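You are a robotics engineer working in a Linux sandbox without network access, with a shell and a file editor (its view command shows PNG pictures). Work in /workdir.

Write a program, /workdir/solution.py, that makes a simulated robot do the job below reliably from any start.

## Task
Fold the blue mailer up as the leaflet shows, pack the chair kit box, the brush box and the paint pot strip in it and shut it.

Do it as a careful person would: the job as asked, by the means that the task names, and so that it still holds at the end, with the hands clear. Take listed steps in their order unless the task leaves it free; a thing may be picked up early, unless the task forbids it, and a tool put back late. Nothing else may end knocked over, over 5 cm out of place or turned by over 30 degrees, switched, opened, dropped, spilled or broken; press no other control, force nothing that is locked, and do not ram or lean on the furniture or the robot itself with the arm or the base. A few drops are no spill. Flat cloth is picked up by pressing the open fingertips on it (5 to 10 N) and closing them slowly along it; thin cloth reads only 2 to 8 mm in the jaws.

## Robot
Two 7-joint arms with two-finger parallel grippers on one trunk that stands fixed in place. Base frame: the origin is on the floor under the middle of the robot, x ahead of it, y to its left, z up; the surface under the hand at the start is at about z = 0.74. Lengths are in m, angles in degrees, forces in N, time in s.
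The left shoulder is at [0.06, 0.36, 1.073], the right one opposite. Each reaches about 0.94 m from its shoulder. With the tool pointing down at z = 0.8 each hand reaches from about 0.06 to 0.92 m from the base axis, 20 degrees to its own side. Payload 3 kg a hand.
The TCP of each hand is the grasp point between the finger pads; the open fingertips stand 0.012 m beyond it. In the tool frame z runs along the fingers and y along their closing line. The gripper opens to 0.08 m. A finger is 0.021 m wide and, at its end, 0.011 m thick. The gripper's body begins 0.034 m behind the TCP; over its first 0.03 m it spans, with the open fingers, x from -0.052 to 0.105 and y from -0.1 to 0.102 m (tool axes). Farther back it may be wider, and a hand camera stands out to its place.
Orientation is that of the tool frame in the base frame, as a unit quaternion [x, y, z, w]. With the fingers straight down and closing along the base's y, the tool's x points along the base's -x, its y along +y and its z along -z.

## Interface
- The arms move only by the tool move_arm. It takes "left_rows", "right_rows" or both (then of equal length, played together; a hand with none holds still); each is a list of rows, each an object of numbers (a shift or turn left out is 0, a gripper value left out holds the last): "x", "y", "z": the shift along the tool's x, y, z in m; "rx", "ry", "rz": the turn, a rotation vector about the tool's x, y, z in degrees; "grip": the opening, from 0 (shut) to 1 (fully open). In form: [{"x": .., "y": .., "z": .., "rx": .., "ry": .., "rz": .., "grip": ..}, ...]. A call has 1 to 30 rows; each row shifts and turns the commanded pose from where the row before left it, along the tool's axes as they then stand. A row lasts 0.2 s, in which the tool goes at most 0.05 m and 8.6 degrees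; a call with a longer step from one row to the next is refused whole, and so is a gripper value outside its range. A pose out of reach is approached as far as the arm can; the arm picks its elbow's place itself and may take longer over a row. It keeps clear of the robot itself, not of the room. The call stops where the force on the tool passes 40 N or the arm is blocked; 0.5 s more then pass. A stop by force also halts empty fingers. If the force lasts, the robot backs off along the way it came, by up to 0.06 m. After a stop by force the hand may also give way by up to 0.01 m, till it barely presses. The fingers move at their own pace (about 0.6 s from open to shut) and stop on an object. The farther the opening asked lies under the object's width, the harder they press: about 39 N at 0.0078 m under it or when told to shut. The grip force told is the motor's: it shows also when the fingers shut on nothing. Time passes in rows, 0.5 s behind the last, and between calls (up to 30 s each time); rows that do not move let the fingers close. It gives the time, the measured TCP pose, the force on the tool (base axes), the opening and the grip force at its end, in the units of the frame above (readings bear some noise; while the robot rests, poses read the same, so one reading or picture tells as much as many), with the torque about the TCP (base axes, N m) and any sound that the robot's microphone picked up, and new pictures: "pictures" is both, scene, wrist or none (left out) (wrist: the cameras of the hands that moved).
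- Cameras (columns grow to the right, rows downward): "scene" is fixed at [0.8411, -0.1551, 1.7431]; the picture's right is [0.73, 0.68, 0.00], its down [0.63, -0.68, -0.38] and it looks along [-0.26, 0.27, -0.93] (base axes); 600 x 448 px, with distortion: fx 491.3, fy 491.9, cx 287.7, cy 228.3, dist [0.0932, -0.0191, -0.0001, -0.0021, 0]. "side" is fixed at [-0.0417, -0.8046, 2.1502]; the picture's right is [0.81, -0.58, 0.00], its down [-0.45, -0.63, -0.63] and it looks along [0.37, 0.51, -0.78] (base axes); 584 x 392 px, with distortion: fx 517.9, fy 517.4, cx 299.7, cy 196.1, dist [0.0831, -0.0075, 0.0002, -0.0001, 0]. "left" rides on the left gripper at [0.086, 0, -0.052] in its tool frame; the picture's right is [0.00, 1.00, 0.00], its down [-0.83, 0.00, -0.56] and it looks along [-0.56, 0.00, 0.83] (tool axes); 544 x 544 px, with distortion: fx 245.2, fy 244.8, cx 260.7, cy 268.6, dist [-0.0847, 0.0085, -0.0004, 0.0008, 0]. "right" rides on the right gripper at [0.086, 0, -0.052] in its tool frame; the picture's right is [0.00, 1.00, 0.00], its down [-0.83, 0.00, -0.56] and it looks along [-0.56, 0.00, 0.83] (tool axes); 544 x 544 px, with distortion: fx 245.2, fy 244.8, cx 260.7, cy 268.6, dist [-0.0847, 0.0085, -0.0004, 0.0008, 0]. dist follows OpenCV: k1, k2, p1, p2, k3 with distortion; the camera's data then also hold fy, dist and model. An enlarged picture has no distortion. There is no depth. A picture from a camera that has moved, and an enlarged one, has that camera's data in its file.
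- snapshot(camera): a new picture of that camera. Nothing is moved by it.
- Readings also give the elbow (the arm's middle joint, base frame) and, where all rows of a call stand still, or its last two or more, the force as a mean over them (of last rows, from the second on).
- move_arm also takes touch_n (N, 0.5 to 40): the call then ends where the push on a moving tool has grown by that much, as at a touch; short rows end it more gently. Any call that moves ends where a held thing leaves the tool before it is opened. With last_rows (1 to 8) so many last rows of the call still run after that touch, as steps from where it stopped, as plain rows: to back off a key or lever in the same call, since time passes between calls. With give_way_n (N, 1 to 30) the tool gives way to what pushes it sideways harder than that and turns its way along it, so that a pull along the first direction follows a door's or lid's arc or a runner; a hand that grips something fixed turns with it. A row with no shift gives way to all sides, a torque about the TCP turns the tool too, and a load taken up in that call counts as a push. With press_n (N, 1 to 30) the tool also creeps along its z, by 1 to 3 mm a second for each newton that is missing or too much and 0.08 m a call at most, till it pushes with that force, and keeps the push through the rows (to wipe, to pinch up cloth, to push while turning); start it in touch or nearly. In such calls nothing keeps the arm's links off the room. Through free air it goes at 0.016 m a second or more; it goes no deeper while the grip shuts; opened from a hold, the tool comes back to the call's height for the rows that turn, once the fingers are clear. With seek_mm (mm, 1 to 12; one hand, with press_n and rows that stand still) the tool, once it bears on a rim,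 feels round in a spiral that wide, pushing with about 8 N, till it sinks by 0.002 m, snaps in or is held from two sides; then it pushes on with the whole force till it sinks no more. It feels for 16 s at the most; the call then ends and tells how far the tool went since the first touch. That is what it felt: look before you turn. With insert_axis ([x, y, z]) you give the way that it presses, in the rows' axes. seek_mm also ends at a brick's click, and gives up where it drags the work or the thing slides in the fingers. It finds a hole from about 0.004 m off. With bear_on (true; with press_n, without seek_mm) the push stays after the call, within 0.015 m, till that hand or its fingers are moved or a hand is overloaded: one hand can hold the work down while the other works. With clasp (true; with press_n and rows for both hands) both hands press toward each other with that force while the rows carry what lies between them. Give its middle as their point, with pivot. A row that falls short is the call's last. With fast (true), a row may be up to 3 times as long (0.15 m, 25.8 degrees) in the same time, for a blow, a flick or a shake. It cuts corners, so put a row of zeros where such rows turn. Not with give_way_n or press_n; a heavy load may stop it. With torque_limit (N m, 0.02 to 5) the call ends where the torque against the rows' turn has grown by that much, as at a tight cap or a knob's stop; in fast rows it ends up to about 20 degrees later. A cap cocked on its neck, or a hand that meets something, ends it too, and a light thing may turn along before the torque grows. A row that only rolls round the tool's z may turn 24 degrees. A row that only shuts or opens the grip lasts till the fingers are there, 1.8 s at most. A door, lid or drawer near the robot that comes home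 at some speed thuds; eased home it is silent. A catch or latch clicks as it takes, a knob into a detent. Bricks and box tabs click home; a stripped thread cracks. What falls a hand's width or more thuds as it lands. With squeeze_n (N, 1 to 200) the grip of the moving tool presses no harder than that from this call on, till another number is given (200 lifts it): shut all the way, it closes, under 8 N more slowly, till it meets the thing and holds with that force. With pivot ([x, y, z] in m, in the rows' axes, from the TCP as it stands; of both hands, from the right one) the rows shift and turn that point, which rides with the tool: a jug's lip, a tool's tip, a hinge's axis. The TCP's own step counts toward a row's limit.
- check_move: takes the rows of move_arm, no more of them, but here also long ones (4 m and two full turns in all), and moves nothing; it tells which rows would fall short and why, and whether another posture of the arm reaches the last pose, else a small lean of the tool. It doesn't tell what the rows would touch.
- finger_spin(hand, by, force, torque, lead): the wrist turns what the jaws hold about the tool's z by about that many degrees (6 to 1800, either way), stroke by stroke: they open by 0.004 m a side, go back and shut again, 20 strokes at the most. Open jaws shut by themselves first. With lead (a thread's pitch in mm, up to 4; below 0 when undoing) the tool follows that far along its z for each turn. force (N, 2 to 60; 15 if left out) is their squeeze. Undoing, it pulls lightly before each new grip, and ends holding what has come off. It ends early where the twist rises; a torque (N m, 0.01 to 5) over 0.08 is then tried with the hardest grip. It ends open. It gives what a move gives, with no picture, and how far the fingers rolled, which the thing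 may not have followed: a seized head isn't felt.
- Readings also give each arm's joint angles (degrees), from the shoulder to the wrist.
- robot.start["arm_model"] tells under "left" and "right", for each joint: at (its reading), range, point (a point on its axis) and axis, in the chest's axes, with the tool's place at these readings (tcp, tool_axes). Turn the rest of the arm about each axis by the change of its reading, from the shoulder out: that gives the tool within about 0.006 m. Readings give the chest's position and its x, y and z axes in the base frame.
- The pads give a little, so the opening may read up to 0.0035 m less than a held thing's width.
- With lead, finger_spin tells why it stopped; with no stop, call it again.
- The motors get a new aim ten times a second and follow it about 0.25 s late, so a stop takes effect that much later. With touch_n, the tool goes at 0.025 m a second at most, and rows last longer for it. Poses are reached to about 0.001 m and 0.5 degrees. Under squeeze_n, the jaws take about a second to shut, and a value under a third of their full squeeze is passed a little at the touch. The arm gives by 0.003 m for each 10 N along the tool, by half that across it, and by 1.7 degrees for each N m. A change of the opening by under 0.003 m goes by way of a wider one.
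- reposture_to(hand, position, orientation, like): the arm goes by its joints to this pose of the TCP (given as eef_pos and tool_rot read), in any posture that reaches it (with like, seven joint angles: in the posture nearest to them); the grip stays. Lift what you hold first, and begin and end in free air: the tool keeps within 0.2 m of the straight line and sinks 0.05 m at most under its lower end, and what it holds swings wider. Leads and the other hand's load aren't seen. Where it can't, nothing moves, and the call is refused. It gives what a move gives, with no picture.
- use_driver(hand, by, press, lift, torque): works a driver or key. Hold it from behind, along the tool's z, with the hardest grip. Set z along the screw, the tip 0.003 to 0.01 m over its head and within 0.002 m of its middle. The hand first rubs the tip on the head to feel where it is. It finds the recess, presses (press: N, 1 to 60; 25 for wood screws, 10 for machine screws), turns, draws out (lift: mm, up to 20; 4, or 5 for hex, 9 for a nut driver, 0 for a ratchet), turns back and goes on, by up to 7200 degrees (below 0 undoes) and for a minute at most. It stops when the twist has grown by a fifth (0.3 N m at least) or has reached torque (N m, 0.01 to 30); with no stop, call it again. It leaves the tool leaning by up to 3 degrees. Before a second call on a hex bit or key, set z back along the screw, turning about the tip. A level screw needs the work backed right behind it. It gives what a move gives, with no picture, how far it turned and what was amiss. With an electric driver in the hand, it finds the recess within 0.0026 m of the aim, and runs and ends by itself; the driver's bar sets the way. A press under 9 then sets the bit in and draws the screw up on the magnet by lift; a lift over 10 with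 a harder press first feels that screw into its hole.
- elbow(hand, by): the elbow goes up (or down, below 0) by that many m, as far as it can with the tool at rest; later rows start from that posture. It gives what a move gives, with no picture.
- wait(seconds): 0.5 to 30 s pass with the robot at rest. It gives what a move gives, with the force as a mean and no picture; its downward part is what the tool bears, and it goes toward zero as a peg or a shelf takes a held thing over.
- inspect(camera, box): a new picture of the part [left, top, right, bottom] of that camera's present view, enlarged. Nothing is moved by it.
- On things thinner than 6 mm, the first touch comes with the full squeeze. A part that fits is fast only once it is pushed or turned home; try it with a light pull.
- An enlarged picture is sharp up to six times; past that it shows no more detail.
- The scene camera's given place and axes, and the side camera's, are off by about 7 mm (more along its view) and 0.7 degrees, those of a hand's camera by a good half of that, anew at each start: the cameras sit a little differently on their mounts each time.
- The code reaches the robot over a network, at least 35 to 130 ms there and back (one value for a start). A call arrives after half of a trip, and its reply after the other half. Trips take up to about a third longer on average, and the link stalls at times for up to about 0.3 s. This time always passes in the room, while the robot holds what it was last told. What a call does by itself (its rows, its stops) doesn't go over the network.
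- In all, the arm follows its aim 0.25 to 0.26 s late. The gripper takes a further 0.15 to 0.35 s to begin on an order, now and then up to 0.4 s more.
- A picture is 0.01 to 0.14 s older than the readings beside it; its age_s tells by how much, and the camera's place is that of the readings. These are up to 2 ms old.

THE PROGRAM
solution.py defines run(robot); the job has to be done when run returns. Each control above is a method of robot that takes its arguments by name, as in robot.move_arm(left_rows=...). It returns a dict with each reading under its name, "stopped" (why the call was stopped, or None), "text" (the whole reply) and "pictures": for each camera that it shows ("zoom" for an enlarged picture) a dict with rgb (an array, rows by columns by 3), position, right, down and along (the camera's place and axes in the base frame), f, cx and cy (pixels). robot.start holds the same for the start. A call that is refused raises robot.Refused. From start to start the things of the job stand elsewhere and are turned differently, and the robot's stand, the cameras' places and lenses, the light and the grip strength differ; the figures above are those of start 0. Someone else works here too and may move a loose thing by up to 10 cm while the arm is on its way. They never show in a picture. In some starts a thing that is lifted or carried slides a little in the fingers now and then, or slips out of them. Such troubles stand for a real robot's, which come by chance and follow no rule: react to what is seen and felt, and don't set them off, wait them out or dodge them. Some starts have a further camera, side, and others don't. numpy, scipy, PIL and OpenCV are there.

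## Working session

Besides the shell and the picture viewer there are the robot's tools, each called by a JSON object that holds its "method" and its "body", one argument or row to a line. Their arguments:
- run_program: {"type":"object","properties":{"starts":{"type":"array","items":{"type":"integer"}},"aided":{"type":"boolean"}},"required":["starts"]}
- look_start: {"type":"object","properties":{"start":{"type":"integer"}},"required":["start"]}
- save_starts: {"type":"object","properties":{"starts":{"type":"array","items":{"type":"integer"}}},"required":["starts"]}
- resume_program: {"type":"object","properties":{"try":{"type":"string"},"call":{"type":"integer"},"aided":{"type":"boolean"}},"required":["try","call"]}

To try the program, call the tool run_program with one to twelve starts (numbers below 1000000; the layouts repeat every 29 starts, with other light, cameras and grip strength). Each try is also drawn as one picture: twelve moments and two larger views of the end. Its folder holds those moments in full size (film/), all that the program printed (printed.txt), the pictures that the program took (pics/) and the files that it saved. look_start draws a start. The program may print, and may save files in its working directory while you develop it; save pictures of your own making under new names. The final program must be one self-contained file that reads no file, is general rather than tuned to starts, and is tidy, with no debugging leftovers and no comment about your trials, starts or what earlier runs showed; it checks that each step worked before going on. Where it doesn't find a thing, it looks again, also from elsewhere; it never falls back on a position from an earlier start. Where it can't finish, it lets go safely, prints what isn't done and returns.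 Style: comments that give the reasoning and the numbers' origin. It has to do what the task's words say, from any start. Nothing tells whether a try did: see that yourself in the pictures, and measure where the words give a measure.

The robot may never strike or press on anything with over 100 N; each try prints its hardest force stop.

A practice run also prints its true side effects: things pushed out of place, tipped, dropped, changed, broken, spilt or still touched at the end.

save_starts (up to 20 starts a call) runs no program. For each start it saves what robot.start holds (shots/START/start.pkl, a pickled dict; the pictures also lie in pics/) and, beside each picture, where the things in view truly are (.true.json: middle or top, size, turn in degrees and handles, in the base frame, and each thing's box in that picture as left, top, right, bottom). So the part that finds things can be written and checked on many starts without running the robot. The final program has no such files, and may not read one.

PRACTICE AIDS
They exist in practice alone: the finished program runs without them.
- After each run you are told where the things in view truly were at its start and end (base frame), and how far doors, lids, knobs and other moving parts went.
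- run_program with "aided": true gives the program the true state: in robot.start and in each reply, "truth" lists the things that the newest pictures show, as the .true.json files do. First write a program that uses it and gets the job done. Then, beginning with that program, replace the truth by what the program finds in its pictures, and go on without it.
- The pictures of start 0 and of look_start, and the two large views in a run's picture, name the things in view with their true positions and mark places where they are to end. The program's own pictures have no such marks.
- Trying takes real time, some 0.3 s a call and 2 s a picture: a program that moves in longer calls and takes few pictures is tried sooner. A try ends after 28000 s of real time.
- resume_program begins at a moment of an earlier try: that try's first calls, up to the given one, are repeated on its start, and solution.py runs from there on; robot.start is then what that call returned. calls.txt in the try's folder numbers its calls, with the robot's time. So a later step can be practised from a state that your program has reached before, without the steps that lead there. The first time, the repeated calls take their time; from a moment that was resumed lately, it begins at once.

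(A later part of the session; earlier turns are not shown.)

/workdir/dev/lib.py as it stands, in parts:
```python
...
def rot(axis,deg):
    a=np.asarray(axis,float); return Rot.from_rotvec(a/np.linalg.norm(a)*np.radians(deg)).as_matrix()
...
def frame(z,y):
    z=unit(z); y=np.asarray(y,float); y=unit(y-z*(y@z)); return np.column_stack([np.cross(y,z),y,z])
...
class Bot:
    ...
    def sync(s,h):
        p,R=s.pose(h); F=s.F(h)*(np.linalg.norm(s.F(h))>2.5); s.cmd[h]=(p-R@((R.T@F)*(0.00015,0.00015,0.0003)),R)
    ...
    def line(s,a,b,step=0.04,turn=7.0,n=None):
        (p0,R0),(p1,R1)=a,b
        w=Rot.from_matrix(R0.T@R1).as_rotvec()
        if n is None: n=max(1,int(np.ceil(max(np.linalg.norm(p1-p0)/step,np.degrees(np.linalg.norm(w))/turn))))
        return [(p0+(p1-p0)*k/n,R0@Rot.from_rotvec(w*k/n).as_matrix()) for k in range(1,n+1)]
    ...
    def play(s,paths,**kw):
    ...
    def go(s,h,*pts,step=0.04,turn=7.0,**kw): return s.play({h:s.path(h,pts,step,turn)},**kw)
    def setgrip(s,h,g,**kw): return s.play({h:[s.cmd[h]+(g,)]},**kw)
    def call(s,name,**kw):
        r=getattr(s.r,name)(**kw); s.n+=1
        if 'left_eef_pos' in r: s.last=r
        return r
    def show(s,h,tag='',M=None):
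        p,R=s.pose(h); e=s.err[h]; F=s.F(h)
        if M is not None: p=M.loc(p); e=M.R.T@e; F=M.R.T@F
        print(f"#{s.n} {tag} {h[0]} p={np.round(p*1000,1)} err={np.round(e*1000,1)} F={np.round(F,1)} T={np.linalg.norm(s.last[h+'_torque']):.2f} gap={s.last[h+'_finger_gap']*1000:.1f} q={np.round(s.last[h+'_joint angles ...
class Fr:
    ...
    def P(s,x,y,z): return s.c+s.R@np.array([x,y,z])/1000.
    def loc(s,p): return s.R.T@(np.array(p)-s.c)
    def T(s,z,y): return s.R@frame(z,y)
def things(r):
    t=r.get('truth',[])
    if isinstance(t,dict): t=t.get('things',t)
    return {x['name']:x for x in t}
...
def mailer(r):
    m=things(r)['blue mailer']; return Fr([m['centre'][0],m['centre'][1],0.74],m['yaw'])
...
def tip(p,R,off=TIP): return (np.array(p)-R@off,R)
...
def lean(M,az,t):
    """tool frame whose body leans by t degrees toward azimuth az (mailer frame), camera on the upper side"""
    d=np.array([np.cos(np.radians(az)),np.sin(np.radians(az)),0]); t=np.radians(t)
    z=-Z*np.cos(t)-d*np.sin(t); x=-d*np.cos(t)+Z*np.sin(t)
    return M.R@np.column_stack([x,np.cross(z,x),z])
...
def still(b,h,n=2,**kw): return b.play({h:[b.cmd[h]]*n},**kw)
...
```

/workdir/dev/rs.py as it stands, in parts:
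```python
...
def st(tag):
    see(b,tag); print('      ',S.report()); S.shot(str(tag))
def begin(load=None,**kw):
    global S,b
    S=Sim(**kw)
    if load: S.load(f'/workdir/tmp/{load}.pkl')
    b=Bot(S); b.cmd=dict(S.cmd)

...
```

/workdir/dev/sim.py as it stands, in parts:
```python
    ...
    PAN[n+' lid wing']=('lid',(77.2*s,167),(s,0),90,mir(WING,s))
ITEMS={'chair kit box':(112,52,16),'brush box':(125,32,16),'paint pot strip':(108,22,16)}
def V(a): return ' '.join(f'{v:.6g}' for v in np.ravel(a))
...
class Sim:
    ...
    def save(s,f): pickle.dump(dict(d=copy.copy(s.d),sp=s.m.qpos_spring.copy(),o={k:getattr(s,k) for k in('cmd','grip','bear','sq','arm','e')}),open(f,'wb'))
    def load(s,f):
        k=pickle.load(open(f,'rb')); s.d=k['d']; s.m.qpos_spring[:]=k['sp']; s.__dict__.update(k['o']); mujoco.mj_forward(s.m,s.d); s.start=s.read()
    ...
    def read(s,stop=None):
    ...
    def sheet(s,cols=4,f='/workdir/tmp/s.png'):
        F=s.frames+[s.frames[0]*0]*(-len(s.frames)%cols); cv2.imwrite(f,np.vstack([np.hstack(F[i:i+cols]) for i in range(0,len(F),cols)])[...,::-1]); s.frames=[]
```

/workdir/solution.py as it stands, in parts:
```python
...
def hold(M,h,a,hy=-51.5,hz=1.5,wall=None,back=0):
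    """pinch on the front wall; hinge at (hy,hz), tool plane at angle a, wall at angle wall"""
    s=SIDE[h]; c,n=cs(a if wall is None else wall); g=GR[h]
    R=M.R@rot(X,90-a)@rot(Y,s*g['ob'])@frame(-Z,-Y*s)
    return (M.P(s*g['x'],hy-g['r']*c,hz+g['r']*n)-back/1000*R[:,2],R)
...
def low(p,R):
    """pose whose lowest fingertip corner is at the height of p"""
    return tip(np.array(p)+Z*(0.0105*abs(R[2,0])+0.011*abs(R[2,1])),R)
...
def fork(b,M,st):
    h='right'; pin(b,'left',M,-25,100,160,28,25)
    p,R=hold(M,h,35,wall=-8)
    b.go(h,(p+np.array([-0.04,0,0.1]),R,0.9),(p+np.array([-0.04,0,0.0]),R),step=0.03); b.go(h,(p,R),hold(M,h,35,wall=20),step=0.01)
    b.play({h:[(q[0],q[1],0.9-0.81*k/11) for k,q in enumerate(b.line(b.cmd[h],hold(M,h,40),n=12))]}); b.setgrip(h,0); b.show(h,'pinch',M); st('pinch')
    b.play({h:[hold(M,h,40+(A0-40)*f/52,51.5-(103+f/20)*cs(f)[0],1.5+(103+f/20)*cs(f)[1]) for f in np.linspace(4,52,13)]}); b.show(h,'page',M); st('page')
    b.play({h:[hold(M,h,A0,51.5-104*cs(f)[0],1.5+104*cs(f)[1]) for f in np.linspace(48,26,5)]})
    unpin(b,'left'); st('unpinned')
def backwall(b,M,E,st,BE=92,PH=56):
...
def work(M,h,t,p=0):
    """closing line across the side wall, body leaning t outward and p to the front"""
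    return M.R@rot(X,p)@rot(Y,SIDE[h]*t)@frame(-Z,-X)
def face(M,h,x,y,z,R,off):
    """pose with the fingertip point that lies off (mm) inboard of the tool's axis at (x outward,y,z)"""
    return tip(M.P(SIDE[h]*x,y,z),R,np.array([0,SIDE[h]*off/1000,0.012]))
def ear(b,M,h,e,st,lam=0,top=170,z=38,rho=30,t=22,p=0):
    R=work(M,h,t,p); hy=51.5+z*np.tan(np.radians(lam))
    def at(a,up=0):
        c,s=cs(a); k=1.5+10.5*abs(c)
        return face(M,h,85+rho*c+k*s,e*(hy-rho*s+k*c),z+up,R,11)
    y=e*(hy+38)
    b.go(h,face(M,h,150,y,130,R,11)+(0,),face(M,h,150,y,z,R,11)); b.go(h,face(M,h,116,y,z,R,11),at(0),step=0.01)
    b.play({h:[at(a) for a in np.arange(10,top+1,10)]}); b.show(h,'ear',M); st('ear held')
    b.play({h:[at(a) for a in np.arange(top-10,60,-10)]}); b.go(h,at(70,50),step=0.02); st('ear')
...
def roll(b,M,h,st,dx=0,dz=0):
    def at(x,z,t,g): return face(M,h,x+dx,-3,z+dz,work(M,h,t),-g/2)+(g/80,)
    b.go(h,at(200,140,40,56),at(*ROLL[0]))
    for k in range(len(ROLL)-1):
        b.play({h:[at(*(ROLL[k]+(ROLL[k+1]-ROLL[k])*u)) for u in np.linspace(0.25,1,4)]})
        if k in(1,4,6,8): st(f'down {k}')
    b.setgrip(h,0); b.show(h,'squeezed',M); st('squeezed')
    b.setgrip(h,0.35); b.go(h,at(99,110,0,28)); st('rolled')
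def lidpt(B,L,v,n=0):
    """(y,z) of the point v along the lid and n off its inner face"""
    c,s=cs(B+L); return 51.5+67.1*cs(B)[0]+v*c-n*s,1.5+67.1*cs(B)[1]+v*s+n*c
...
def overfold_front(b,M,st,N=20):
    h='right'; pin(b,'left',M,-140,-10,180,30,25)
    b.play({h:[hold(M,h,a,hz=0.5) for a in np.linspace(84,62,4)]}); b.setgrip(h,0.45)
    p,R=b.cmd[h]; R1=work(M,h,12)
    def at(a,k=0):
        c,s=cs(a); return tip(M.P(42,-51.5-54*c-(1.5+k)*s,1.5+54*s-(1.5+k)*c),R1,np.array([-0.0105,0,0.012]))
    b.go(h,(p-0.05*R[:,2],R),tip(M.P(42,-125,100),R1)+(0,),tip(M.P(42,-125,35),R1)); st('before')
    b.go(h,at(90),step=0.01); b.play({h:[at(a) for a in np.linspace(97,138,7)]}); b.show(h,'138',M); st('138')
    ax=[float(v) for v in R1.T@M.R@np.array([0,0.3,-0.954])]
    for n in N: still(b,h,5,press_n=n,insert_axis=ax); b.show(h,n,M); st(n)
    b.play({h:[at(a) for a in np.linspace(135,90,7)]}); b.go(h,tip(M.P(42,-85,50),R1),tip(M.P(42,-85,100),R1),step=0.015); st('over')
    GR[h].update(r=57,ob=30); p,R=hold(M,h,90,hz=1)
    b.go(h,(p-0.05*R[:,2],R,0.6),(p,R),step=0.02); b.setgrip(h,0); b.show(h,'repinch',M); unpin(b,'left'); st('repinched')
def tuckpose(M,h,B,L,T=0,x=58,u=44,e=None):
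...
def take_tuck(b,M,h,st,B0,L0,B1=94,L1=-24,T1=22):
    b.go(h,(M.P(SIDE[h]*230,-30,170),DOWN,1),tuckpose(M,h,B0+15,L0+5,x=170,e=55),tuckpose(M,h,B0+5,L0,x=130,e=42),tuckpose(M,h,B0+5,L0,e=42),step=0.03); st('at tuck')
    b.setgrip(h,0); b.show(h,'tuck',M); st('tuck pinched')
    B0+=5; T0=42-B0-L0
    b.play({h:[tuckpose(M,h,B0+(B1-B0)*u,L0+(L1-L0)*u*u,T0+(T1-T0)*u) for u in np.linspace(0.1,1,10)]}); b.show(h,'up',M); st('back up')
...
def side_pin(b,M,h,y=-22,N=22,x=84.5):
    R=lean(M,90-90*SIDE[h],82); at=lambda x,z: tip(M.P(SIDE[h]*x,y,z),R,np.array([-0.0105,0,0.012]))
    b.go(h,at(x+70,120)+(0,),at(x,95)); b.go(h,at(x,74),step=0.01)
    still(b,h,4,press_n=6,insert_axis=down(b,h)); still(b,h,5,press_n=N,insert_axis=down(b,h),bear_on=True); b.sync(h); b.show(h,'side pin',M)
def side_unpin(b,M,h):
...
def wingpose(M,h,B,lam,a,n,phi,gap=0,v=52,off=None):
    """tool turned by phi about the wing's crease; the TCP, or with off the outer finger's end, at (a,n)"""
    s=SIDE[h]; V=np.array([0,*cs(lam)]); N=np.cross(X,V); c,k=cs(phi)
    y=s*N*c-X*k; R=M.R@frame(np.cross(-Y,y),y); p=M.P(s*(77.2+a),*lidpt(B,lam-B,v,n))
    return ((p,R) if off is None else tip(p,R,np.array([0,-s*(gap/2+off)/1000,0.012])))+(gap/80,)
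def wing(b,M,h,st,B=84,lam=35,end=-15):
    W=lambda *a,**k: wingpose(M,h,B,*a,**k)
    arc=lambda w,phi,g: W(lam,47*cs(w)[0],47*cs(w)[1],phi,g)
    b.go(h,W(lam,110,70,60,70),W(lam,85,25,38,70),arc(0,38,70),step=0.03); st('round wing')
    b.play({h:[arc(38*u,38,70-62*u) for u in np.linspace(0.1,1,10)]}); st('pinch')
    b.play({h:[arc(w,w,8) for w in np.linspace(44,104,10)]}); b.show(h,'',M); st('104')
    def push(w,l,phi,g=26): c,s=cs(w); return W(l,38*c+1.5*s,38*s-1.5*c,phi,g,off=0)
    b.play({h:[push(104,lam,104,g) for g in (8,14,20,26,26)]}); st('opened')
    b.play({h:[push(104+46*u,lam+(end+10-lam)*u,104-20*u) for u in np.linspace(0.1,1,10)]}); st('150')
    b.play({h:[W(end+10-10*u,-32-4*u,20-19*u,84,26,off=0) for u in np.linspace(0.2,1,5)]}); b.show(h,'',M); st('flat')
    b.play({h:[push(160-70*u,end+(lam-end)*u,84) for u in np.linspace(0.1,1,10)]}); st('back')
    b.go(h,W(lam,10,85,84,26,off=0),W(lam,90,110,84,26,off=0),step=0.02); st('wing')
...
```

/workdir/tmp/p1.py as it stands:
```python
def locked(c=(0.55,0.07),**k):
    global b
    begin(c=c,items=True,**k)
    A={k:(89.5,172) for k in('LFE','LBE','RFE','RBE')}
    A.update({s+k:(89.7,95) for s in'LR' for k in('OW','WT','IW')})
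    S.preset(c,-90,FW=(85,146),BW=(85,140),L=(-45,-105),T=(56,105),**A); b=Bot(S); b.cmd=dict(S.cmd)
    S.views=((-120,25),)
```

View /workdir/tmp/a.png

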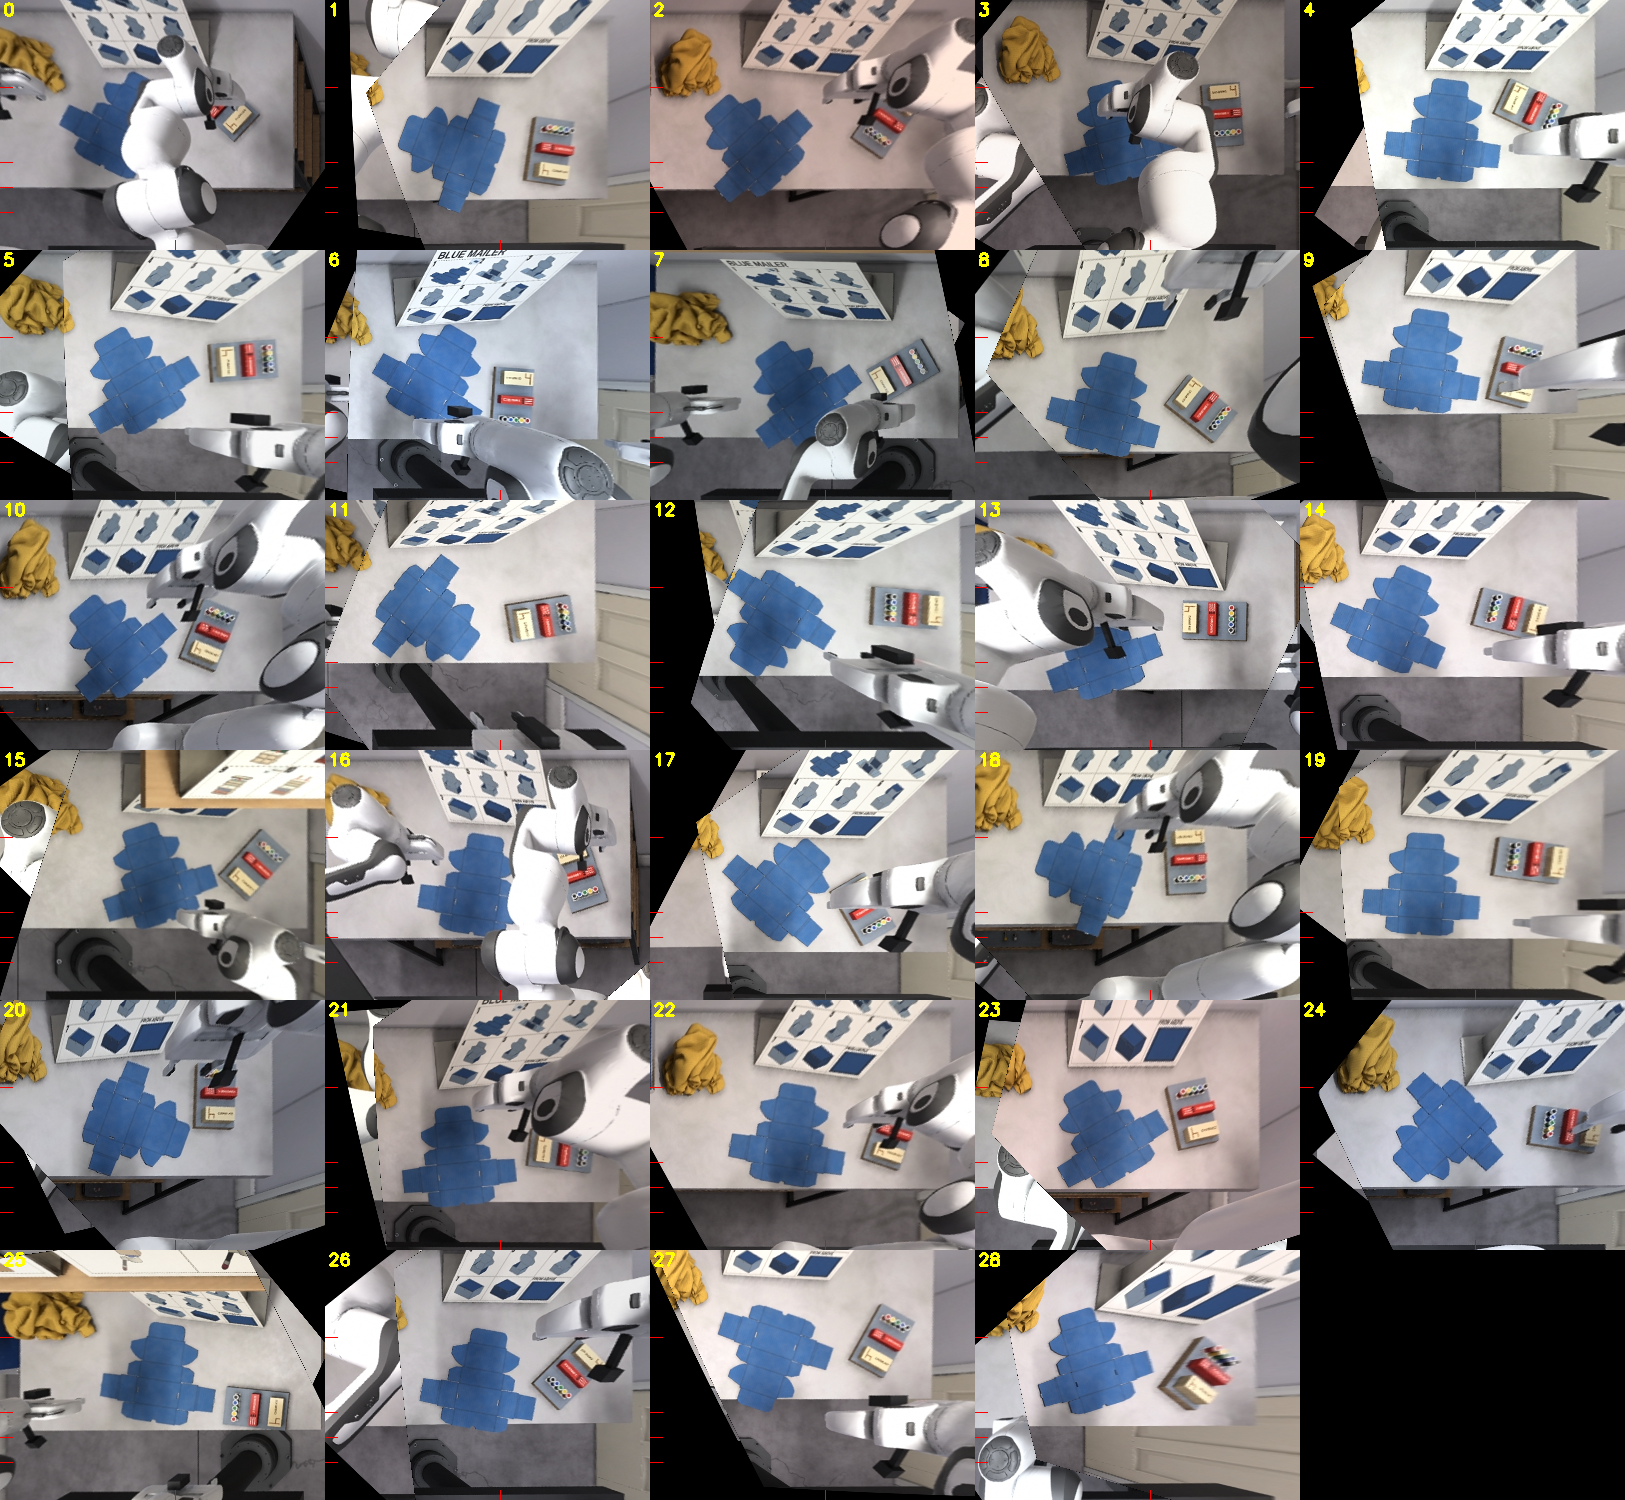

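```bash
cd /workdir; cp dev/ch.py dev/ch_old.py; cat > dev/ch.py <<'E'
OTHER={'left':'right','right':'left'}; SIDE={'left':-1,'right':1}
def cs(a): return np.cos(np.radians(a)),np.sin(np.radians(a))
GR={'right':dict(x=62,r=62,ob=0),'left':dict(x=55,r=57,ob=30)}
def hold(M,h,a,hy=-51.5,hz=1.5,wall=None,back=0):
    """pinch on the front wall; hinge at (hy,hz), tool plane at angle a, wall at angle wall"""
    s=SIDE[h]; c,n=cs(a if wall is None else wall); g=GR[h]
    R=M.R@rot(X,90-a)@rot(Y,s*g['ob'])@frame(-Z,-Y*s)
    return (M.P(s*g['x'],hy-g['r']*c,hz+g['r']*n)-back/1000*R[:,2],R)
def rest(M,h): return (M.P(SIDE[h]*260,-20,230),M.R@rot(Z,SIDE[h]*45)@frame(-Z,-X))
def park(b,M,h): b.go(h,rest(M,h))
def low(p,R):
    """pose whose lowest fingertip corner is at the height of p"""
    return tip(np.array(p)+Z*(0.0105*abs(R[2,0])+0.011*abs(R[2,1])),R)
def down(b,h): return [float(v) for v in b.cmd[h][1].T@-Z]
def pin(b,h,M,x,y,az,t,N):
    R=lean(M,az,t); b.go(h,low(M.P(x,y,110),R)+(0,),low(M.P(x,y,25),R)); b.go(h,low(M.P(x,y,8),R),step=0.01)
    still(b,h,4,press_n=6,insert_axis=down(b,h)); still(b,h,5,press_n=N,insert_axis=down(b,h),bear_on=True)
    for k in range(2):
        F=b.F(h)*(1,1,0)
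        if np.linalg.norm(F)<2: break
        p,R=b.cmd[h]; b.play({h:[(p+F/3500,R)]*3},press_n=N,insert_axis=down(b,h),bear_on=True)
    b.sync(h); b.show(h,'pin',M)
def unpin(b,M,h):
    p,R=b.cmd[h]; b.go(h,(p+0.02*Z,R),(p+M.R@X*SIDE[h]*0.08+0.14*Z,R),rest(M,h))
def seat(b,M,h,N=5,a=90):
    still(b,h,10,press_n=N,insert_axis=down(b,h),bear_on=True); b.sync(h); b.show(h,'seat',M)
    GR[h]['r']=(M.loc(b.pose(h)[0])[2]*1000-1.5)/cs(a)[1]
def page(b,M,st,top=112,A1=58,A2=80):
    h='right'; GR[h].update(r=62,ob=0,x=62); pin(b,'left',M,-55,195,155,28,25)
    p,R=hold(M,h,35,wall=-8)
    b.go(h,(p+np.array([-0.04,0,0.1]),R,0.9),(p+np.array([-0.04,0,0.0]),R),step=0.03); b.go(h,(p,R),hold(M,h,35,wall=20),step=0.01)
    b.play({h:[(q[0],q[1],0.9-0.81*k/11) for k,q in enumerate(b.line(b.cmd[h],hold(M,h,40),n=12))]}); b.setgrip(h,0); b.show(h,'pinch',M); st('pinch')
    at=lambda f,R=104: hold(M,h,np.interp(f,(0,top),(40,A1)),51.5-R*cs(f)[0],1.5+R*cs(f)[1])
    for f0,f1 in((0,55),(55,top)):
        b.play({h:[at(f) for f in np.linspace(f0,f1,12)[1:]]}); b.show(h,'page',M); st(f1)
    b.play({h:[at(f) for f in np.linspace(top-5,55,10)]}); unpin(b,M,'left'); st('unpinned')
    B=Fr(M.P(0,60,0),M.yaw)
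    b.go(h,hold(B,h,A2,hz=6),step=0.008,turn=3); seat(b,B,h,a=A2); b.go(h,hold(B,h,A2,hz=1.5)); still(b,h,5,press_n=12,insert_axis=down(b,h),bear_on=True); st('down')
    return B
def lidpt(B,L,v,n=0):
    """(y,z) of the point v along the lid and n off its inner face"""
    c,s=cs(B+L); return 51.5+67.1*cs(B)[0]+v*c-n*s,1.5+67.1*cs(B)[1]+v*s+n*c
def tuckpose(M,h,B,L,T=0,x=58,u=44,e=None):
    y,z=lidpt(B,L,99.5); c,s=cs(B+L+T)
    return (M.P(SIDE[h]*x,y+u*c,z+u*s),M.R@rot(X,(B+L+T if e is None else e)-90)@M.R.T@lean(M,90-90*SIDE[h],90))
def take_tuck(b,M,h,st,B,L,T,e):
    b.go(h,tuckpose(M,h,B+25,L-10,T,x=190,e=e+10)+(1,),tuckpose(M,h,B+3,L,T,x=130,e=e),tuckpose(M,h,B+3,L,T,e=e),step=0.03); st('at tuck')
    b.setgrip(h,0); b.show(h,'tuck',M); st('tuck pinched')
def swing(b,M,h,*K): b.go(h,*[tuckpose(M,h,*(np.add(p,np.subtract(q,p)*u))) for p,q in zip(K,K[1:]) for u in np.linspace(0.1,1,10)],step=0.015)
def drop_tuck(b,M,h):
    b.setgrip(h,0.8); p,R=b.cmd[h]; b.go(h,(p-0.1*R[:,2],R),(p-0.14*R[:,2]+0.08*Z,R),rest(M,h))
def crease_back(b,M,st,B0=38):
    h='left'; take_tuck(b,M,h,st,B0,-2,0,45)
    swing(b,M,h,(B0+3,-2,6),(90,-55,30),(138,-100,60)); b.show(h,'',M); st('138')
    swing(b,M,h,(138,-100,60),(110,-80,92)); st('tuck 92')
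    swing(b,M,h,(110,-80,92),(70,-45,48)); drop_tuck(b,M,h); st('creased')
def slide(b,M,N,h,a=80):
    b.go(h,hold(M,h,a,hz=3),hold(N,h,a,hz=3),hold(N,h,a,hz=1),step=0.015); return N
def work(M,h,t,p=0):
    """closing line across the side wall, body leaning t outward and p to the front"""
    return M.R@rot(X,p)@rot(Y,SIDE[h]*t)@frame(-Z,-X)
def face(M,h,x,y,z,R,off):
    """pose with the fingertip point that lies off (mm) inboard of the tool's axis at (x outward,y,z)"""
    return tip(M.P(SIDE[h]*x,y,z),R,np.array([0,SIDE[h]*off/1000,0.012]))
def overfold_front(b,M,st,N=(8,16,24)):
    h='right'; pin(b,'left',M,-140,-10,180,30,25)
    b.play({h:[hold(M,h,a,hz=0.5) for a in np.linspace(76,64,3)]}); b.setgrip(h,0.45)
    p,R=b.cmd[h]; R1=work(M,h,12)
    def at(a,k=0):
        c,s=cs(a); return tip(M.P(42,-51.5-54*c-(1.5+k)*s,1.5+54*s-(1.5+k)*c),R1,np.array([-0.0105,0,0.012]))
    b.go(h,(p-0.05*R[:,2],R),tip(M.P(42,-125,100),R1)+(0,),tip(M.P(42,-125,35),R1)); st('before')
    b.go(h,at(90),step=0.01); b.play({h:[at(a) for a in np.linspace(97,138,7)]})
    ax=[float(v) for v in R1.T@M.R@np.array([0,0.3,-0.954])]
    for n in N: still(b,h,5,press_n=n,insert_axis=ax)
    b.show(h,n,M); st(n)
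    b.play({h:[at(a) for a in np.linspace(135,90,7)]}); b.go(h,tip(M.P(42,-85,50),R1),tip(M.P(42,-85,100),R1),step=0.015); st('over')
    grab(b,M,h); unpin(b,M,'left'); st('repinched')
def grab(b,M,h,N=10,a=86):
    GR[h].update(x=58,r=57,ob=30); p,R=hold(M,h,a,hz=1.5)
    b.go(h,(p-0.06*R[:,2]+0.03*Z,R,0.6),(p-0.04*R[:,2],R)); b.go(h,(p,R),step=0.02); b.setgrip(h,0)
    b.go(h,hold(M,h,90,hz=1.5)); lean_on(b,M,h,N)
def lean_on(b,M,h,N=10): still(b,h,5,press_n=N,insert_axis=down(b,h),bear_on=True); b.sync(h); b.show(h,'grab',M)
def letgo(b,M,h):
    p,R=b.pose(h); b.go(h,(p,R)); b.setgrip(h,0.4); b.go(h,(p-0.07*R[:,2],R),rest(M,h))
def ear(b,M,h,e,st,lam=0,top=170,z=38,rho=30,t=22,p=0):
    R=work(M,h,t,p); hy=51.5+z*np.tan(np.radians(lam))
    def at(a,up=0):
        c,s=cs(a); k=1.5+10.5*abs(c)
        return face(M,h,85+rho*c+k*s,e*(hy-rho*s+k*c),z+up,R,11)
    y=e*(hy+30)
    b.go(h,face(M,h,165,y,130,R,11)+(0,),face(M,h,165,y,z,R,11)); b.go(h,face(M,h,116,y,z,R,11),at(0),step=0.01)
    b.play({h:[at(a) for a in np.arange(10,top+1,10)]}); b.show(h,'ear',M); st('ear held')
    b.play({h:[at(a) for a in np.arange(top-10,60,-10)]}); b.go(h,at(70,50),step=0.02); st('ear')
class Tipped(Fr):
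    def __init__(s,M,h,f):
        k=SIDE[h]; s.R=M.R@rot(Y,-k*f); s.c=M.P(-k*89,0,0)+s.R@X*k*0.089
def raise_side(b,M,h,st,F=9,t=48,y=-12):
    o=OTHER[h]; R=lean(M,90-90*SIDE[h],t)
    def on(x,z,f=0): return tip(Tipped(M,h,f).P(SIDE[h]*x,y,z),R,np.array([0.0105,0,0.012]))
    def lift(a,f,r=104): return on(88+r*cs(a)[0],1.5+r*cs(a)[1],f)
    holder=lambda f: hold(Tipped(M,h,f),o,90,hz=1)
    b.go(h,on(255,120)+(0,),on(255,24))
    b.play({o:[holder(f) for f in np.linspace(0,F,6)]}); b.go(h,on(212,24),step=0.012); st('under')
    b.go(h,on(205,0,F),lift(19,F),step=0.008); st('ramp')
    b.play({h:[lift(a,f) for a,f in zip(np.linspace(22,50,8),np.linspace(F*.9,0,8))],o:[holder(f) for f in np.linspace(F*.9,0,8)]}); lean_on(b,M,o); st('lowered')
    b.play({h:[lift(a,0) for a in np.linspace(57,97,7)]}); st('upright')
    b.go(h,on(60,94),on(50,80),step=0.008); st('over')
    b.go(h,on(70,105),on(130,112),on(190,110),on(210,150),step=0.02); st('raised')
# outer pad's end: x outward, z; lean; gap
ROLL=np.array([(200,85,40,56),(165,55,42,56),(135,32,45,56),(113,44,45,54),(100,50,45,54),(90,52,45,54),(90,52,35,50),(90,50,25,44),(90,45,15,38),(90.5,36,4,36),(91,29,0,33)],float)
def straddle(M,h,x,z,t,g,y=-3): return face(M,h,x,y,z,work(M,h,t),-g/2)+(g/80,)
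def roll(b,M,h,st,y=-8):
    at=lambda *a: straddle(M,h,*a,y=y)
    b.go(h,at(200,140,40,56),at(*ROLL[0]))
    for k in range(len(ROLL)-1):
        b.play({h:[at(*(ROLL[k]+(ROLL[k+1]-ROLL[k])*u)) for u in np.linspace(0.25,1,4)]})
        if k in(1,4,7,9): st(f'down {k}')
    for N in (6,15): still(b,h,6,press_n=N)
    b.show(h,'',M); st(N)
    for g in (27,21,16,11):
        p,R=b.cmd[h]; q=M.loc(p)*1000; q[0]=SIDE[h]*(90.2-g/2)
        b.play({h:[(M.P(*q),R,g/80)]*4},press_n=15); b.show(h,'',M); st(g)
    b.setgrip(h,0.35); b.go(h,at(99,110,0,28)); st('rolled')
    R=work(M,h,0); b.go(h,tip(M.P(SIDE[h]*85,0,110),R)+(0,)); b.setgrip(h,0); b.go(h,tip(M.P(SIDE[h]*85,0,78),R),step=0.01)
    for N in (5,15,28): still(b,h,6,press_n=N)
    b.show(h,'',M); st('seated')
    b.go(h,tip(M.P(SIDE[h]*85,0,120),R),rest(M,h))
def side_pin(b,M,h,y=-22,N=22,x=85.5):
    R=lean(M,90-90*SIDE[h],82); at=lambda x,z: tip(M.P(SIDE[h]*x,y,z),R,np.array([-0.0105,0,0.012]))
    b.go(h,at(x+70,120)+(0,),at(x,95)); b.go(h,at(x,74),step=0.01)
    still(b,h,4,press_n=6,insert_axis=down(b,h)); still(b,h,5,press_n=N,insert_axis=down(b,h),bear_on=True); b.sync(h); b.show(h,'side pin',M)
def side_unpin(b,M,h):
    p,R=b.cmd[h]; b.go(h,(p+0.02*Z,R),(p+M.R@X*SIDE[h]*0.1+0.09*Z,R),rest(M,h))
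def wingpose(M,h,B,lam,a,n,phi,gap=0,v=52,off=None):
    """tool turned by phi about the wing's crease; the TCP, or with off the outer finger's end, at (a,n)"""
    s=SIDE[h]; V=np.array([0,*cs(lam)]); N=np.cross(X,V); c,k=cs(phi)
    y=s*N*c-X*k; R=M.R@frame(np.cross(-Y,y),y); p=M.P(s*(77.2+a),*lidpt(B,lam-B,v,n))
    return ((p,R) if off is None else tip(p,R,np.array([0,-s*(gap/2+off)/1000,0.012])))+(gap/80,)
PUSH=np.array([(19,41,0),(4,44,0),(-10,43,.05),(-23,39,.18),(-35,33,.36),(-46,25,.55),(-54,16,.75),(-57,6,1)])
def wing(b,M,h,st,B=86,lam=35,end=-22):
    W=lambda *a,**k: wingpose(M,h,B,*a,v=57,**k)
    arc=lambda w,phi,g: W(lam,50*cs(w)[0],50*cs(w)[1],phi,g)
    b.go(h,W(lam,110,70,60,70),W(lam,85,25,38,70),arc(0,38,70),step=0.03); st('round wing')
    b.play({h:[arc(38*u,38,70-62*u) for u in np.linspace(0.1,1,10)]+[arc(w,w,8) for w in np.linspace(44,66,5)]}); st('66')
    push=lambda a,n,u,l=lam: W(l+(end-l)*u,a,n,66,24,off=0)
    b.go(h,*[push(*k) for k in PUSH[:3]],step=0.005)
    b.go(h,*[push(*k) for k in PUSH[3:]],step=0.008,turn=4); b.show(h,'',M); st('flat')
    b.go(h,*[push(*k,l=lam-8) for k in PUSH[-2:0:-1]],step=0.012)
    b.go(h,W(lam,10,50,66,24,off=0),W(lam,20,85,66,24,off=0),W(lam,90,110,66,24,off=0),step=0.02); park(b,M,h); st('wing')
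def pack(b,M,st,name,width,level,I):
    h='right'; R=I.R@frame(-Z,Y)
    if (R.T@X)[0]>0.3 or ((R.T@X)[0]>-0.3 and R[1,0]>0): R=R@rot(Z,180)
    g=(width+24)/80; z=28+2
    b.go(h,(I.P(0,0,150),R,g),(I.P(0,0,z+30),R)); b.go(h,(I.P(0,0,z),R),step=0.01); b.setgrip(h,0); b.show(h,name); b.go(h,(I.P(0,0,z+30),R),step=0.01); st('lifted')
    R1=M.R@frame(-Z,-Y); z=max(37,3+16*(level+1)+3)
    b.go(h,(I.P(0,0,200),R),(M.P(0,-10,200),R1),(M.P(0,2,110),R1),step=0.03); b.go(h,(M.P(0,2,z),R1),step=0.01); b.show(h,'in',M); st('in')
    b.setgrip(h,(width+10)/80); b.go(h,(M.P(0,2,110),R1),step=0.02); b.go(h,(M.P(0,-10,200),R1)); st('placed')
def shut(b,M,h,st,B=86,lam=28,x=50,dy=0,dz=0,G=62,TT=107):
    def pose(P,psi,g,x=x,t=90): return tip(M.P(SIDE[h]*x,P[0]+dy,P[1]+dz),M.R@rot(X,psi-180)@M.R.T@lean(M,90-90*SIDE[h],t))+(g/80,)
    def under(l,psi,n=-15,**k): return pose(lidpt(B,l-B,76,n),psi,0,**k)
    def jaws(e,w,psi,g=G): c,s=cs(psi); return pose(np.add(lidpt(89,91-e,99.5-w,-1.5),(g/2*c+10.5*s,g/2*s-10.5*c)),psi,g)
    def ridge(e,T,u):
        k=1.5*np.tan(np.radians(T/2)); c,s=cs(T); d=np.degrees(np.arcsin((u+k)*s/G))
        return jaws(e,G*cs(d)[0]-(u+k)*c-k,180-e+d)
    b.go(h,under(lam+40,180,x=180),under(lam,180,-36,x=130),under(lam,180,-36),step=0.03); st('under')
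    b.go(h,*[under(lam+(105-lam)*u,175-55*u) for u in np.linspace(0,1,8)],step=0.012); st('upright')
    K=np.array([(72,40,50),(62,62,50),(54,82,49),(46,98,47),(38,TT,45),(32,TT,42),(26,TT-2,33),(21,TT-4,24)],float)
    b.play({h:[jaws(75,20,122,g) for g in np.linspace(0,G,6)]})
    for k in range(len(K)-1):
        b.go(h,*[ridge(*(K[k]+(K[k+1]-K[k])*u)) for u in np.linspace(0.2,1,5)])
        if k in(1,3,4,6): st(f'e={K[k+1,0]}')
    b.go(h,jaws(21,40,182),step=0.005)
    b.play({h:[jaws(21-20*u,40-10*u,182) for u in np.linspace(0.1,1,10)]}); st('low')
    still(b,h,6,press_n=6,insert_axis=down(b,h)); b.show(h,'',M); st('pressed')
    p,R=b.cmd[h]; b.go(h,(p+0.05*Z,R),(p+0.1*Z-0.1*R[:,2],R),rest(M,h)); st('shut')
ITEM={'chair kit box':52,'brush box':32,'paint pot strip':22}
def stage(k,b,st,where,item,xc=0.54):
    L,R='left','right'; M=where()
    if k==0:
        M=page(b,M,st); crease_back(b,M,st); M=slide(b,M,Fr([max(xc,M.c[0]),M.c[1],0.74],-90),R)
    if k==1: overfold_front(b,M,st)
    if k==2: ear(b,M,L,1,st,lam=25); ear(b,M,L,-1,st); raise_side(b,M,L,st)
    if k==3:
        letgo(b,M,R); take_tuck(b,M,R,st,57,-43,48,65); swing(b,M,R,(60,-43,48),(94,-35,30)); st('back up')
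        M=where(); roll(b,M,L,st); swing(b,M,R,(94,-35,30),(86,-40,45)); drop_tuck(b,M,R); st('left done')
    if k==4: grab(b,M,L); M=where(); ear(b,M,R,1,st,lam=4,p=10); ear(b,M,R,-1,st); raise_side(b,M,R,st)
    if k==5: roll(b,M,R,st)
    if k==6: wing(b,M,R,st,lam=45); letgo(b,M,L); M=where(); grab(b,M,R); wing(b,M,L,st,lam=30); letgo(b,M,R)
    if k==7:
        side_pin(b,M,L)
        for i,(n,w) in enumerate(ITEM.items()): pack(b,where(),st,n,w,i,item(n))
    if k==8: shut(b,M,R,st); side_unpin(b,M,L); st('end')
E
cat >> tmp/p1.py <<'E'
def where(): return mailer(b.call('snapshot',camera='scene'))
def item(n): t=things(b.call('snapshot',camera='scene'))[n]; return Fr([*t['centre'][:2],0.74],t['yaw'])
def stages(ks,tag='u',c=(0.458,0.15),view=(-130,25),**kw):
    begin(f'{tag}{ks[0]-1}' if ks[0] else None,c=c,items=True,**kw); S.views=(view,)
    try: GR.update(pickle.load(open(f'/workdir/tmp/{tag}{ks[0]-1}.gr','rb')))
    except FileNotFoundError: pass
    for k in ks:
        stage(k,b,st,where,item); S.save(f'/workdir/tmp/{tag}{k}.pkl'); pickle.dump(GR,open(f'/workdir/tmp/{tag}{k}.gr','wb'))
E
time python3 dev/rs.py <<'E' | dev/f
exec(open('/workdir/tmp/p1.py').read())
stages([0,1,2]); S.sheet(5)
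E
```

```text
#7 pin l p=[-60.3 197.5  18.4] err=[-1.2  0.6  6.9] F=[ 1.2 -0.5 25. ].07 gap=-0.0 q=[0, 45, 10, 102, 28, 45, 50]
#11 pinch r p=[ 61.4 -96.3  40.6] err=[-0.5  2.5 -0.8] F=[-4.  11.2  0.4].52 gap=4.3 q=[43, 33, 23, 128, -102, 54, 60]
   [12] pinch: BW=4 FW=30 | [0.4579, 0.1505, 0.7458] yaw -90.1 tilt 4 Lt/lid:18 Rs/FW:0 Rt/FW:29 peak 26 {'low left': 30, 'low right': -69}
#13 page r p=[ 62.4 -49.9 134. ] err=[ 0.4 -0.9  0.6] F=[ 1.2 -4.8  1.9].21 gap=2.8 q=[36, 20, 21, 129, -85, 39, 38]
   [14] 55: BW=39 L=11 | [0.4768, 0.1498, 0.7931] yaw -90.0 tilt 50 Lt/lid:17 Rt/FW:30 peak 15 {'low left': 31}
#15 page r p=[ 62.3  57.3 150.5] err=[ 0.3 -0.3 -0. ] F=[ 0.9 -2.4  1.7].23 gap=2.8 q=[30, 26, 16, 117, -67, 31, 11]
   [16] 112: BW=105 FW=-50 L=4 | [0.5265, 0.1498, 0.7951] yaw -89.9 tilt 109 Lt/lid:13 Rt/FW:27 peak 6 {'low left': 31, 'armgap': 69}
   [19] unpinned: BW=53 FW=-8 L=3 | [0.4735, 0.1499, 0.7888] yaw -90.1 tilt 57 Lt/lid:16 Rt/FW:27 peak 24 {'low left': 31}
#21 seat r p=[ 62.1 -62.5  55.6] err=[ -0.   -0.1 -11.6] F=[-0.  -0.9  1.6].13 gap=2.8 q=[31, 34, 17, 118, -38, 27, -11]
   [24] down: BW=38 FW=80 | [0.5181, 0.1503, 0.7415] yaw -90.0 tilt 0 Rt/FW:27 peak 12 
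   [27] at tuck: BW=38 FW=79 | [0.5181, 0.1503, 0.7415] yaw -90.0 tilt 0 Rt/FW:27 peak 1 
#28 tuck l p=[-58.5 214.3 136.4] err=[-0.5  0.7  0.5] F=[-1.6  4.2  3.6].04 gap=0.4 q=[-13, 56, 10, 85, 79, 88, 86]
   [29] tuck pinched: BW=37 FW=80 T=7 | [0.5167, 0.1503, 0.7414] yaw -89.8 tilt 0 Lt/tuck:32 Rt/FW:27 peak 3 
#30  l p=[-58.1  74.  151.7] err=[-0.1  0.1  0.5] F=[-0.2  1.   3.3].14 gap=0.0 q=[-22, 38, 17, 118, 78, 85, 19]
   [31] 138: BW=14 FW=80 L=97 T=-13 | [0.517, 0.1504, 0.7415] yaw -89.9 tilt 0 Lt/tuck:37 Rt/FW:28 peak 11 
   [33] tuck 92: BW=16 FW=79 L=77 T=28 | [0.5182, 0.1502, 0.7415] yaw -90.1 tilt 0 Lt/tuck:36 Rt/FW:28 peak 3 
   [37] creased: BW=35 FW=79 L=39 T=8 | [0.5178, 0.1502, 0.7415] yaw -90.0 tilt 0 Lcyl/LLW:5 Lt/tuck:30 Rt/FW:28 peak 3 
#45 pin l p=[-146.2  -10.    18.5] err=[-1.4 -0.   6.8] F=[ 1.2 -0.  25. ].06 gap=-0.0 q=[-10, 30, 13, 134, 58, 28, 37]
   [49] before: BW=42 FW=39 L=43 T=8 | [0.539, 0.1505, 0.7415] yaw -90.3 tilt 0 Lt/LOW:13 Rt/FW:27 peak 26 {'low left': 29}
#54 24 r p=[ 44.7 -11.2  16.9] err=[  0.3   4.  -10.2] F=[-2.6 -8.1 22.4].17 gap=-0.0 q=[30, 47, 14, 105, -2, 22, 41]
   [55] 24: BW=42 FW=180 LFE=-46 L=43 RFE=-46 T=8 | [0.5422, 0.151, 0.7415] yaw -89.1 tilt 0 5 Lt/LOW:135 Rt/FW:18 Rt/base:8 peak 23 {'low left': 30, 'armgap': 20, 'low right': 20}
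   [58] over: BW=42 FW=95 LFE=-17 L=44 RFE=-17 T=8 | [0.5421, 0.1506, 0.7415] yaw -89.0 tilt 0 4 Lt/LOW:134 Rt/FW:3 peak 21 {'armgap': 24, 'low left': 30}
#63 grab r p=[ 57.8 -51.2  58.6] err=[-0.2  0.3  0.1] F=[-4.4  1.9  9.9].16 gap=2.8 q=[2, 46, 39, 122, -14, 4, -48]
   [65] repinched: BW=41 FW=90 LFE=-16 L=44 RFE=-16 T=8 | [0.5395, 0.1498, 0.7415] yaw -89.8 tilt 0 Lt/LOW:14 Rt/FW:28 peak 24 {'low left': 30, 'low right': 38}
#69 ear l p=[-72.2  52.4  45. ] err=[ 0.  0. -0.] F=[ 0.  0. -0.].00 gap=-0.0 q=[-5, 31, 17, 127, 34, 24, -22]
   [70] ear held: BW=34 FW=90 LFE=-16 L=38 RFE=-16 T=8 | [0.5397, 0.1493, 0.7415] yaw -90.2 tilt 0 Lbody/LLW:3 Lcyl/LLW:1 Rt/FW:27 peak 2 {'low right': 37, 'low left': 38, 'armgap': 48}
   [73] ear: BW=35 FW=90 LFE=-16 L=38 RFE=-16 T=8 | [0.5394, 0.1498, 0.7415] yaw -90.2 tilt 0 Rt/FW:26 peak 1 {'armgap': 50, 'low left': 38, 'low right': 37}
#76 ear l p=[-72.3 -34.3  45.1] err=[-0.1  0.3  0.1] F=[-0.9  1.6  0.1].02 gap=-0.0 q=[-4, 23, 20, 141, 50, 18, -34]
   [77] ear held: BW=35 FW=90 LFE=168 L=38 RFE=-16 T=8 | [0.5389, 0.1501, 0.7415] yaw -89.8 tilt 0 Lt/LFE:3 Rt/FW:27 peak 3 {'low right': 36, 'low left': 38, 'armgap': 45}
   [80] ear: BW=35 FW=90 L=39 RFE=-16 T=8 | [0.5388, 0.1502, 0.7415] yaw -89.8 tilt 0 Lt/LFE:3 Rt/FW:27 peak 2 {'armgap': 48, 'low left': 38, 'low right': 36}
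   [84] under: BW=36 FW=91 LFE=88 L=39 RFE=-16 ROW=7 T=8 | [0.5394, 0.1471, 0.7539] yaw -89.9 tilt 7 Rt/FW:27 peak 10 {'low right': 25, 'low left': 30}
   [86] ramp: BW=36 FW=91 LFE=88 LIW=9 LOW=17 LWT=11 L=39 RFE=-16 ROW=7 T=8 | [0.5395, 0.1465, 0.7535] yaw -89.9 tilt 7 Ls/LIW:1 Ls/LT:1 Lt/LIW:1 Rt/FW:26 peak 1 {'low left': 35, 'low right': 25}
#88 grab r p=[ 58.4 -51.5  55.7] err=[ 0.4 -0.  -2.3] F=[-1.2 -0.1  9.9].09 gap=2.8 q=[6, 44, 38, 122, 2, 3, -61]
   [89] lowered: BW=37 FW=90 LFE=88 LIW=8 LOW=45 LWT=10 L=39 RFE=-16 T=8 | [0.5396, 0.15, 0.7415] yaw -90.1 tilt 0 Lt/LIW:1 Rt/FW:26 peak 10 {'low right': 26}
   [91] upright: BW=37 FW=90 LIW=10 LWT=13 L=39 RFE=-16 T=8 | [0.5396, 0.15, 0.7415] yaw -90.1 tilt 0 Lt/LIW:1 Rt/FW:26 peak 2 {'low right': 35}
   [93] over: BW=37 FW=90 LIW=14 LWT=92 L=40 RFE=-16 T=8 | [0.5396, 0.1496, 0.7415] yaw -90.1 tilt 0 Lt/LIW:4 Rt/FW:26 peak 5 {'low right': 35}
   [95] raised: BW=37 FW=90 LFE=88 LOW=44 LWT=47 L=40 RFE=-16 T=8 | [0.5396, 0.1497, 0.7415] yaw -90.1 tilt 0 Lt/LIW:1 Rt/FW:26 peak 3 {'low right': 35}
real	0m50.900s
user	0m50.528s
sys	0m0.196s
```

```bash
cd /workdir; cat >> dev/ch.py <<'E'
def crease_back(b,M,st,B0=46):
    h='left'; take_tuck(b,M,h,st,B0,0,0,48)
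    swing(b,M,h,(B0+3,0,0),(B0-2,0,-28)); b.show(h,'',M); st('bias')
    swing(b,M,h,(B0-2,0,-28),(B0+10,-28,-10)); b.show(h,'',M); st('kink')
    swing(b,M,h,(B0+10,-28,-10),(95,-70,25),(138,-100,60)); b.show(h,'',M); st('138')
    swing(b,M,h,(138,-100,60),(110,-80,92)); st('tuck 92')
    swing(b,M,h,(110,-80,92),(70,-45,48)); drop_tuck(b,M,h); st('creased')
E
sed -i 's/def page(b,M,st,top=112,A1=58,A2=80)/def page(b,M,st,top=128,A1=62,A2=80)/; s/pin(b,.left.,M,-55,195,155,28,25)/pin(b,"left",M,-62,200,150,33,25)/' dev/ch.py
time python3 dev/rs.py <<'E' | dev/f
exec(open('/workdir/tmp/p1.py').read())
stages([0],view=(90,8)); S.sheet(4)
E
```

```text
#7 pin l p=[-67.9 203.4  18.6] err=[-1.3  0.7  6.6] F=[ 0.8 -0.5 25. ].04 gap=-0.0 q=[-2, 48, 10, 97, 28, 54, 45]
#11 pinch r p=[ 61.3 -96.3  40.6] err=[-0.5  2.6 -0.8] F=[-4.6 11.2  0.3].51 gap=4.2 q=[43, 33, 23, 128, -102, 54, 60]
   [12] pinch: BW=4 FW=30 | [0.4576, 0.1505, 0.7456] yaw -90.1 tilt 4 Lt/lid:18 Rt/FW:29 peak 26 {'low left': 28, 'low right': -69}
#13 page r p=[ 62.4 -49.3 134.3] err=[ 0.4 -0.8  0.5] F=[ 1.4 -4.7  1.8].22 gap=2.8 q=[36, 20, 21, 129, -84, 39, 37]
   [14] 55: BW=39 L=10 | [0.4769, 0.1497, 0.793] yaw -89.9 tilt 50 Lt/lid:16 Rt/FW:30 peak 15 {'low left': 28}
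#15 page r p=[ 62.2  86.3 138. ] err=[ 0.2 -0.2 -0.2] F=[ 0.2 -2.2  1.8].23 gap=2.8 q=[28, 30, 16, 112, -60, 30, 2]
   [16] 128: BW=122 FW=-62 L=3 | [0.5392, 0.1497, 0.7873] yaw -89.8 tilt 125 Lt/lid:13 Rt/FW:27 peak 6 {'low left': 28}
   [19] unpinned: BW=60 FW=-11 | [0.4708, 0.1497, 0.7871] yaw -90.1 tilt 60 Lt/lid:14 Rt/FW:27 peak 24 {'low left': 28}
#21 seat r p=[ 62.1 -62.4  55.4] err=[  0.   -0.  -11.7] F=[ 0.  -0.8  1.5].13 gap=2.8 q=[31, 34, 17, 118, -38, 27, -12]
   [24] down: BW=46 FW=80 | [0.5181, 0.1501, 0.7415] yaw -90.0 tilt 0 Rt/FW:27 peak 12 
   [27] at tuck: BW=46 FW=80 | [0.5181, 0.1501, 0.7415] yaw -90.0 tilt 0 Rt/FW:27 peak 1 
#28 tuck l p=[-58.  189.5 160.3] err=[ 0.  -0.1 -0.1] F=[ 0.1 -0.6 -1. ].02 gap=-0.0 q=[-12, 49, 9, 93, 81, 89, 81]
   [29] tuck pinched: BW=50 FW=80 | [0.5182, 0.15, 0.7415] yaw -90.0 tilt 0 Lt/tuck:29 Rt/FW:27 peak 2 
#30  l p=[-58.1 214.2 129.8] err=[-0.1  0.5  0.4] F=[-0.   2.1  1.1].10 gap=2.0 q=[-12, 57, 9, 84, 80, 88, 114]
   [31] bias: BW=51 FW=79 L=-10 T=-24 | [0.5172, 0.1503, 0.7412] yaw -89.9 tilt 0 Lt/tuck:71 Rt/FW:27 peak 7 {'low left': 21, 'lim left j7': 114}
#32  l p=[-58.3 219.2 117.8] err=[-0.3  0.5  0.4] F=[-1.2  5.6  4.2].12 gap=0.5 q=[-11, 59, 8, 81, 81, 89, 112]
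   [33] kink: BW=52 FW=80 L=-21 T=-12 | [0.5163, 0.1504, 0.7415] yaw -89.6 tilt 0 Lt/tuck:69 Rt/FW:29 peak 8 {'lim left j7': 113, 'low left': 10}
#34  l p=[-57.9  73.8 152. ] err=[ 0.1 -0.1  0.7] F=[0.4 1.9 5. ].26 gap=0.6 q=[-21, 37, 16, 118, 78, 85, 19]
   [35] 138: BW=133 FW=80 LBE=-8 LLW=-15 L=-92 RBE=-8 T=56 | [0.5164, 0.1504, 0.7415] yaw -89.7 tilt 0 3 Lcyl/LLW:8 Lt/tuck:693 Rt/FW:27 peak 8 {'low left': 15}
   [37] tuck 92: BW=110 FW=80 LLW=-33 L=-73 T=84 | [0.5174, 0.1498, 0.7415] yaw -90.2 tilt 0 2 Lcyl/LLW:17 Lt/tuck:482 Rt/FW:27 peak 5 
   [41] creased: BW=56 FW=80 LLW=-9 L=-35 T=41 | [0.5174, 0.1497, 0.7415] yaw -90.5 tilt 0 Lcyl/LLW:6 Lt/tuck:34 Rt/FW:29 peak 4 
real	0m41.900s
user	0m41.371s
sys	0m0.269s
```

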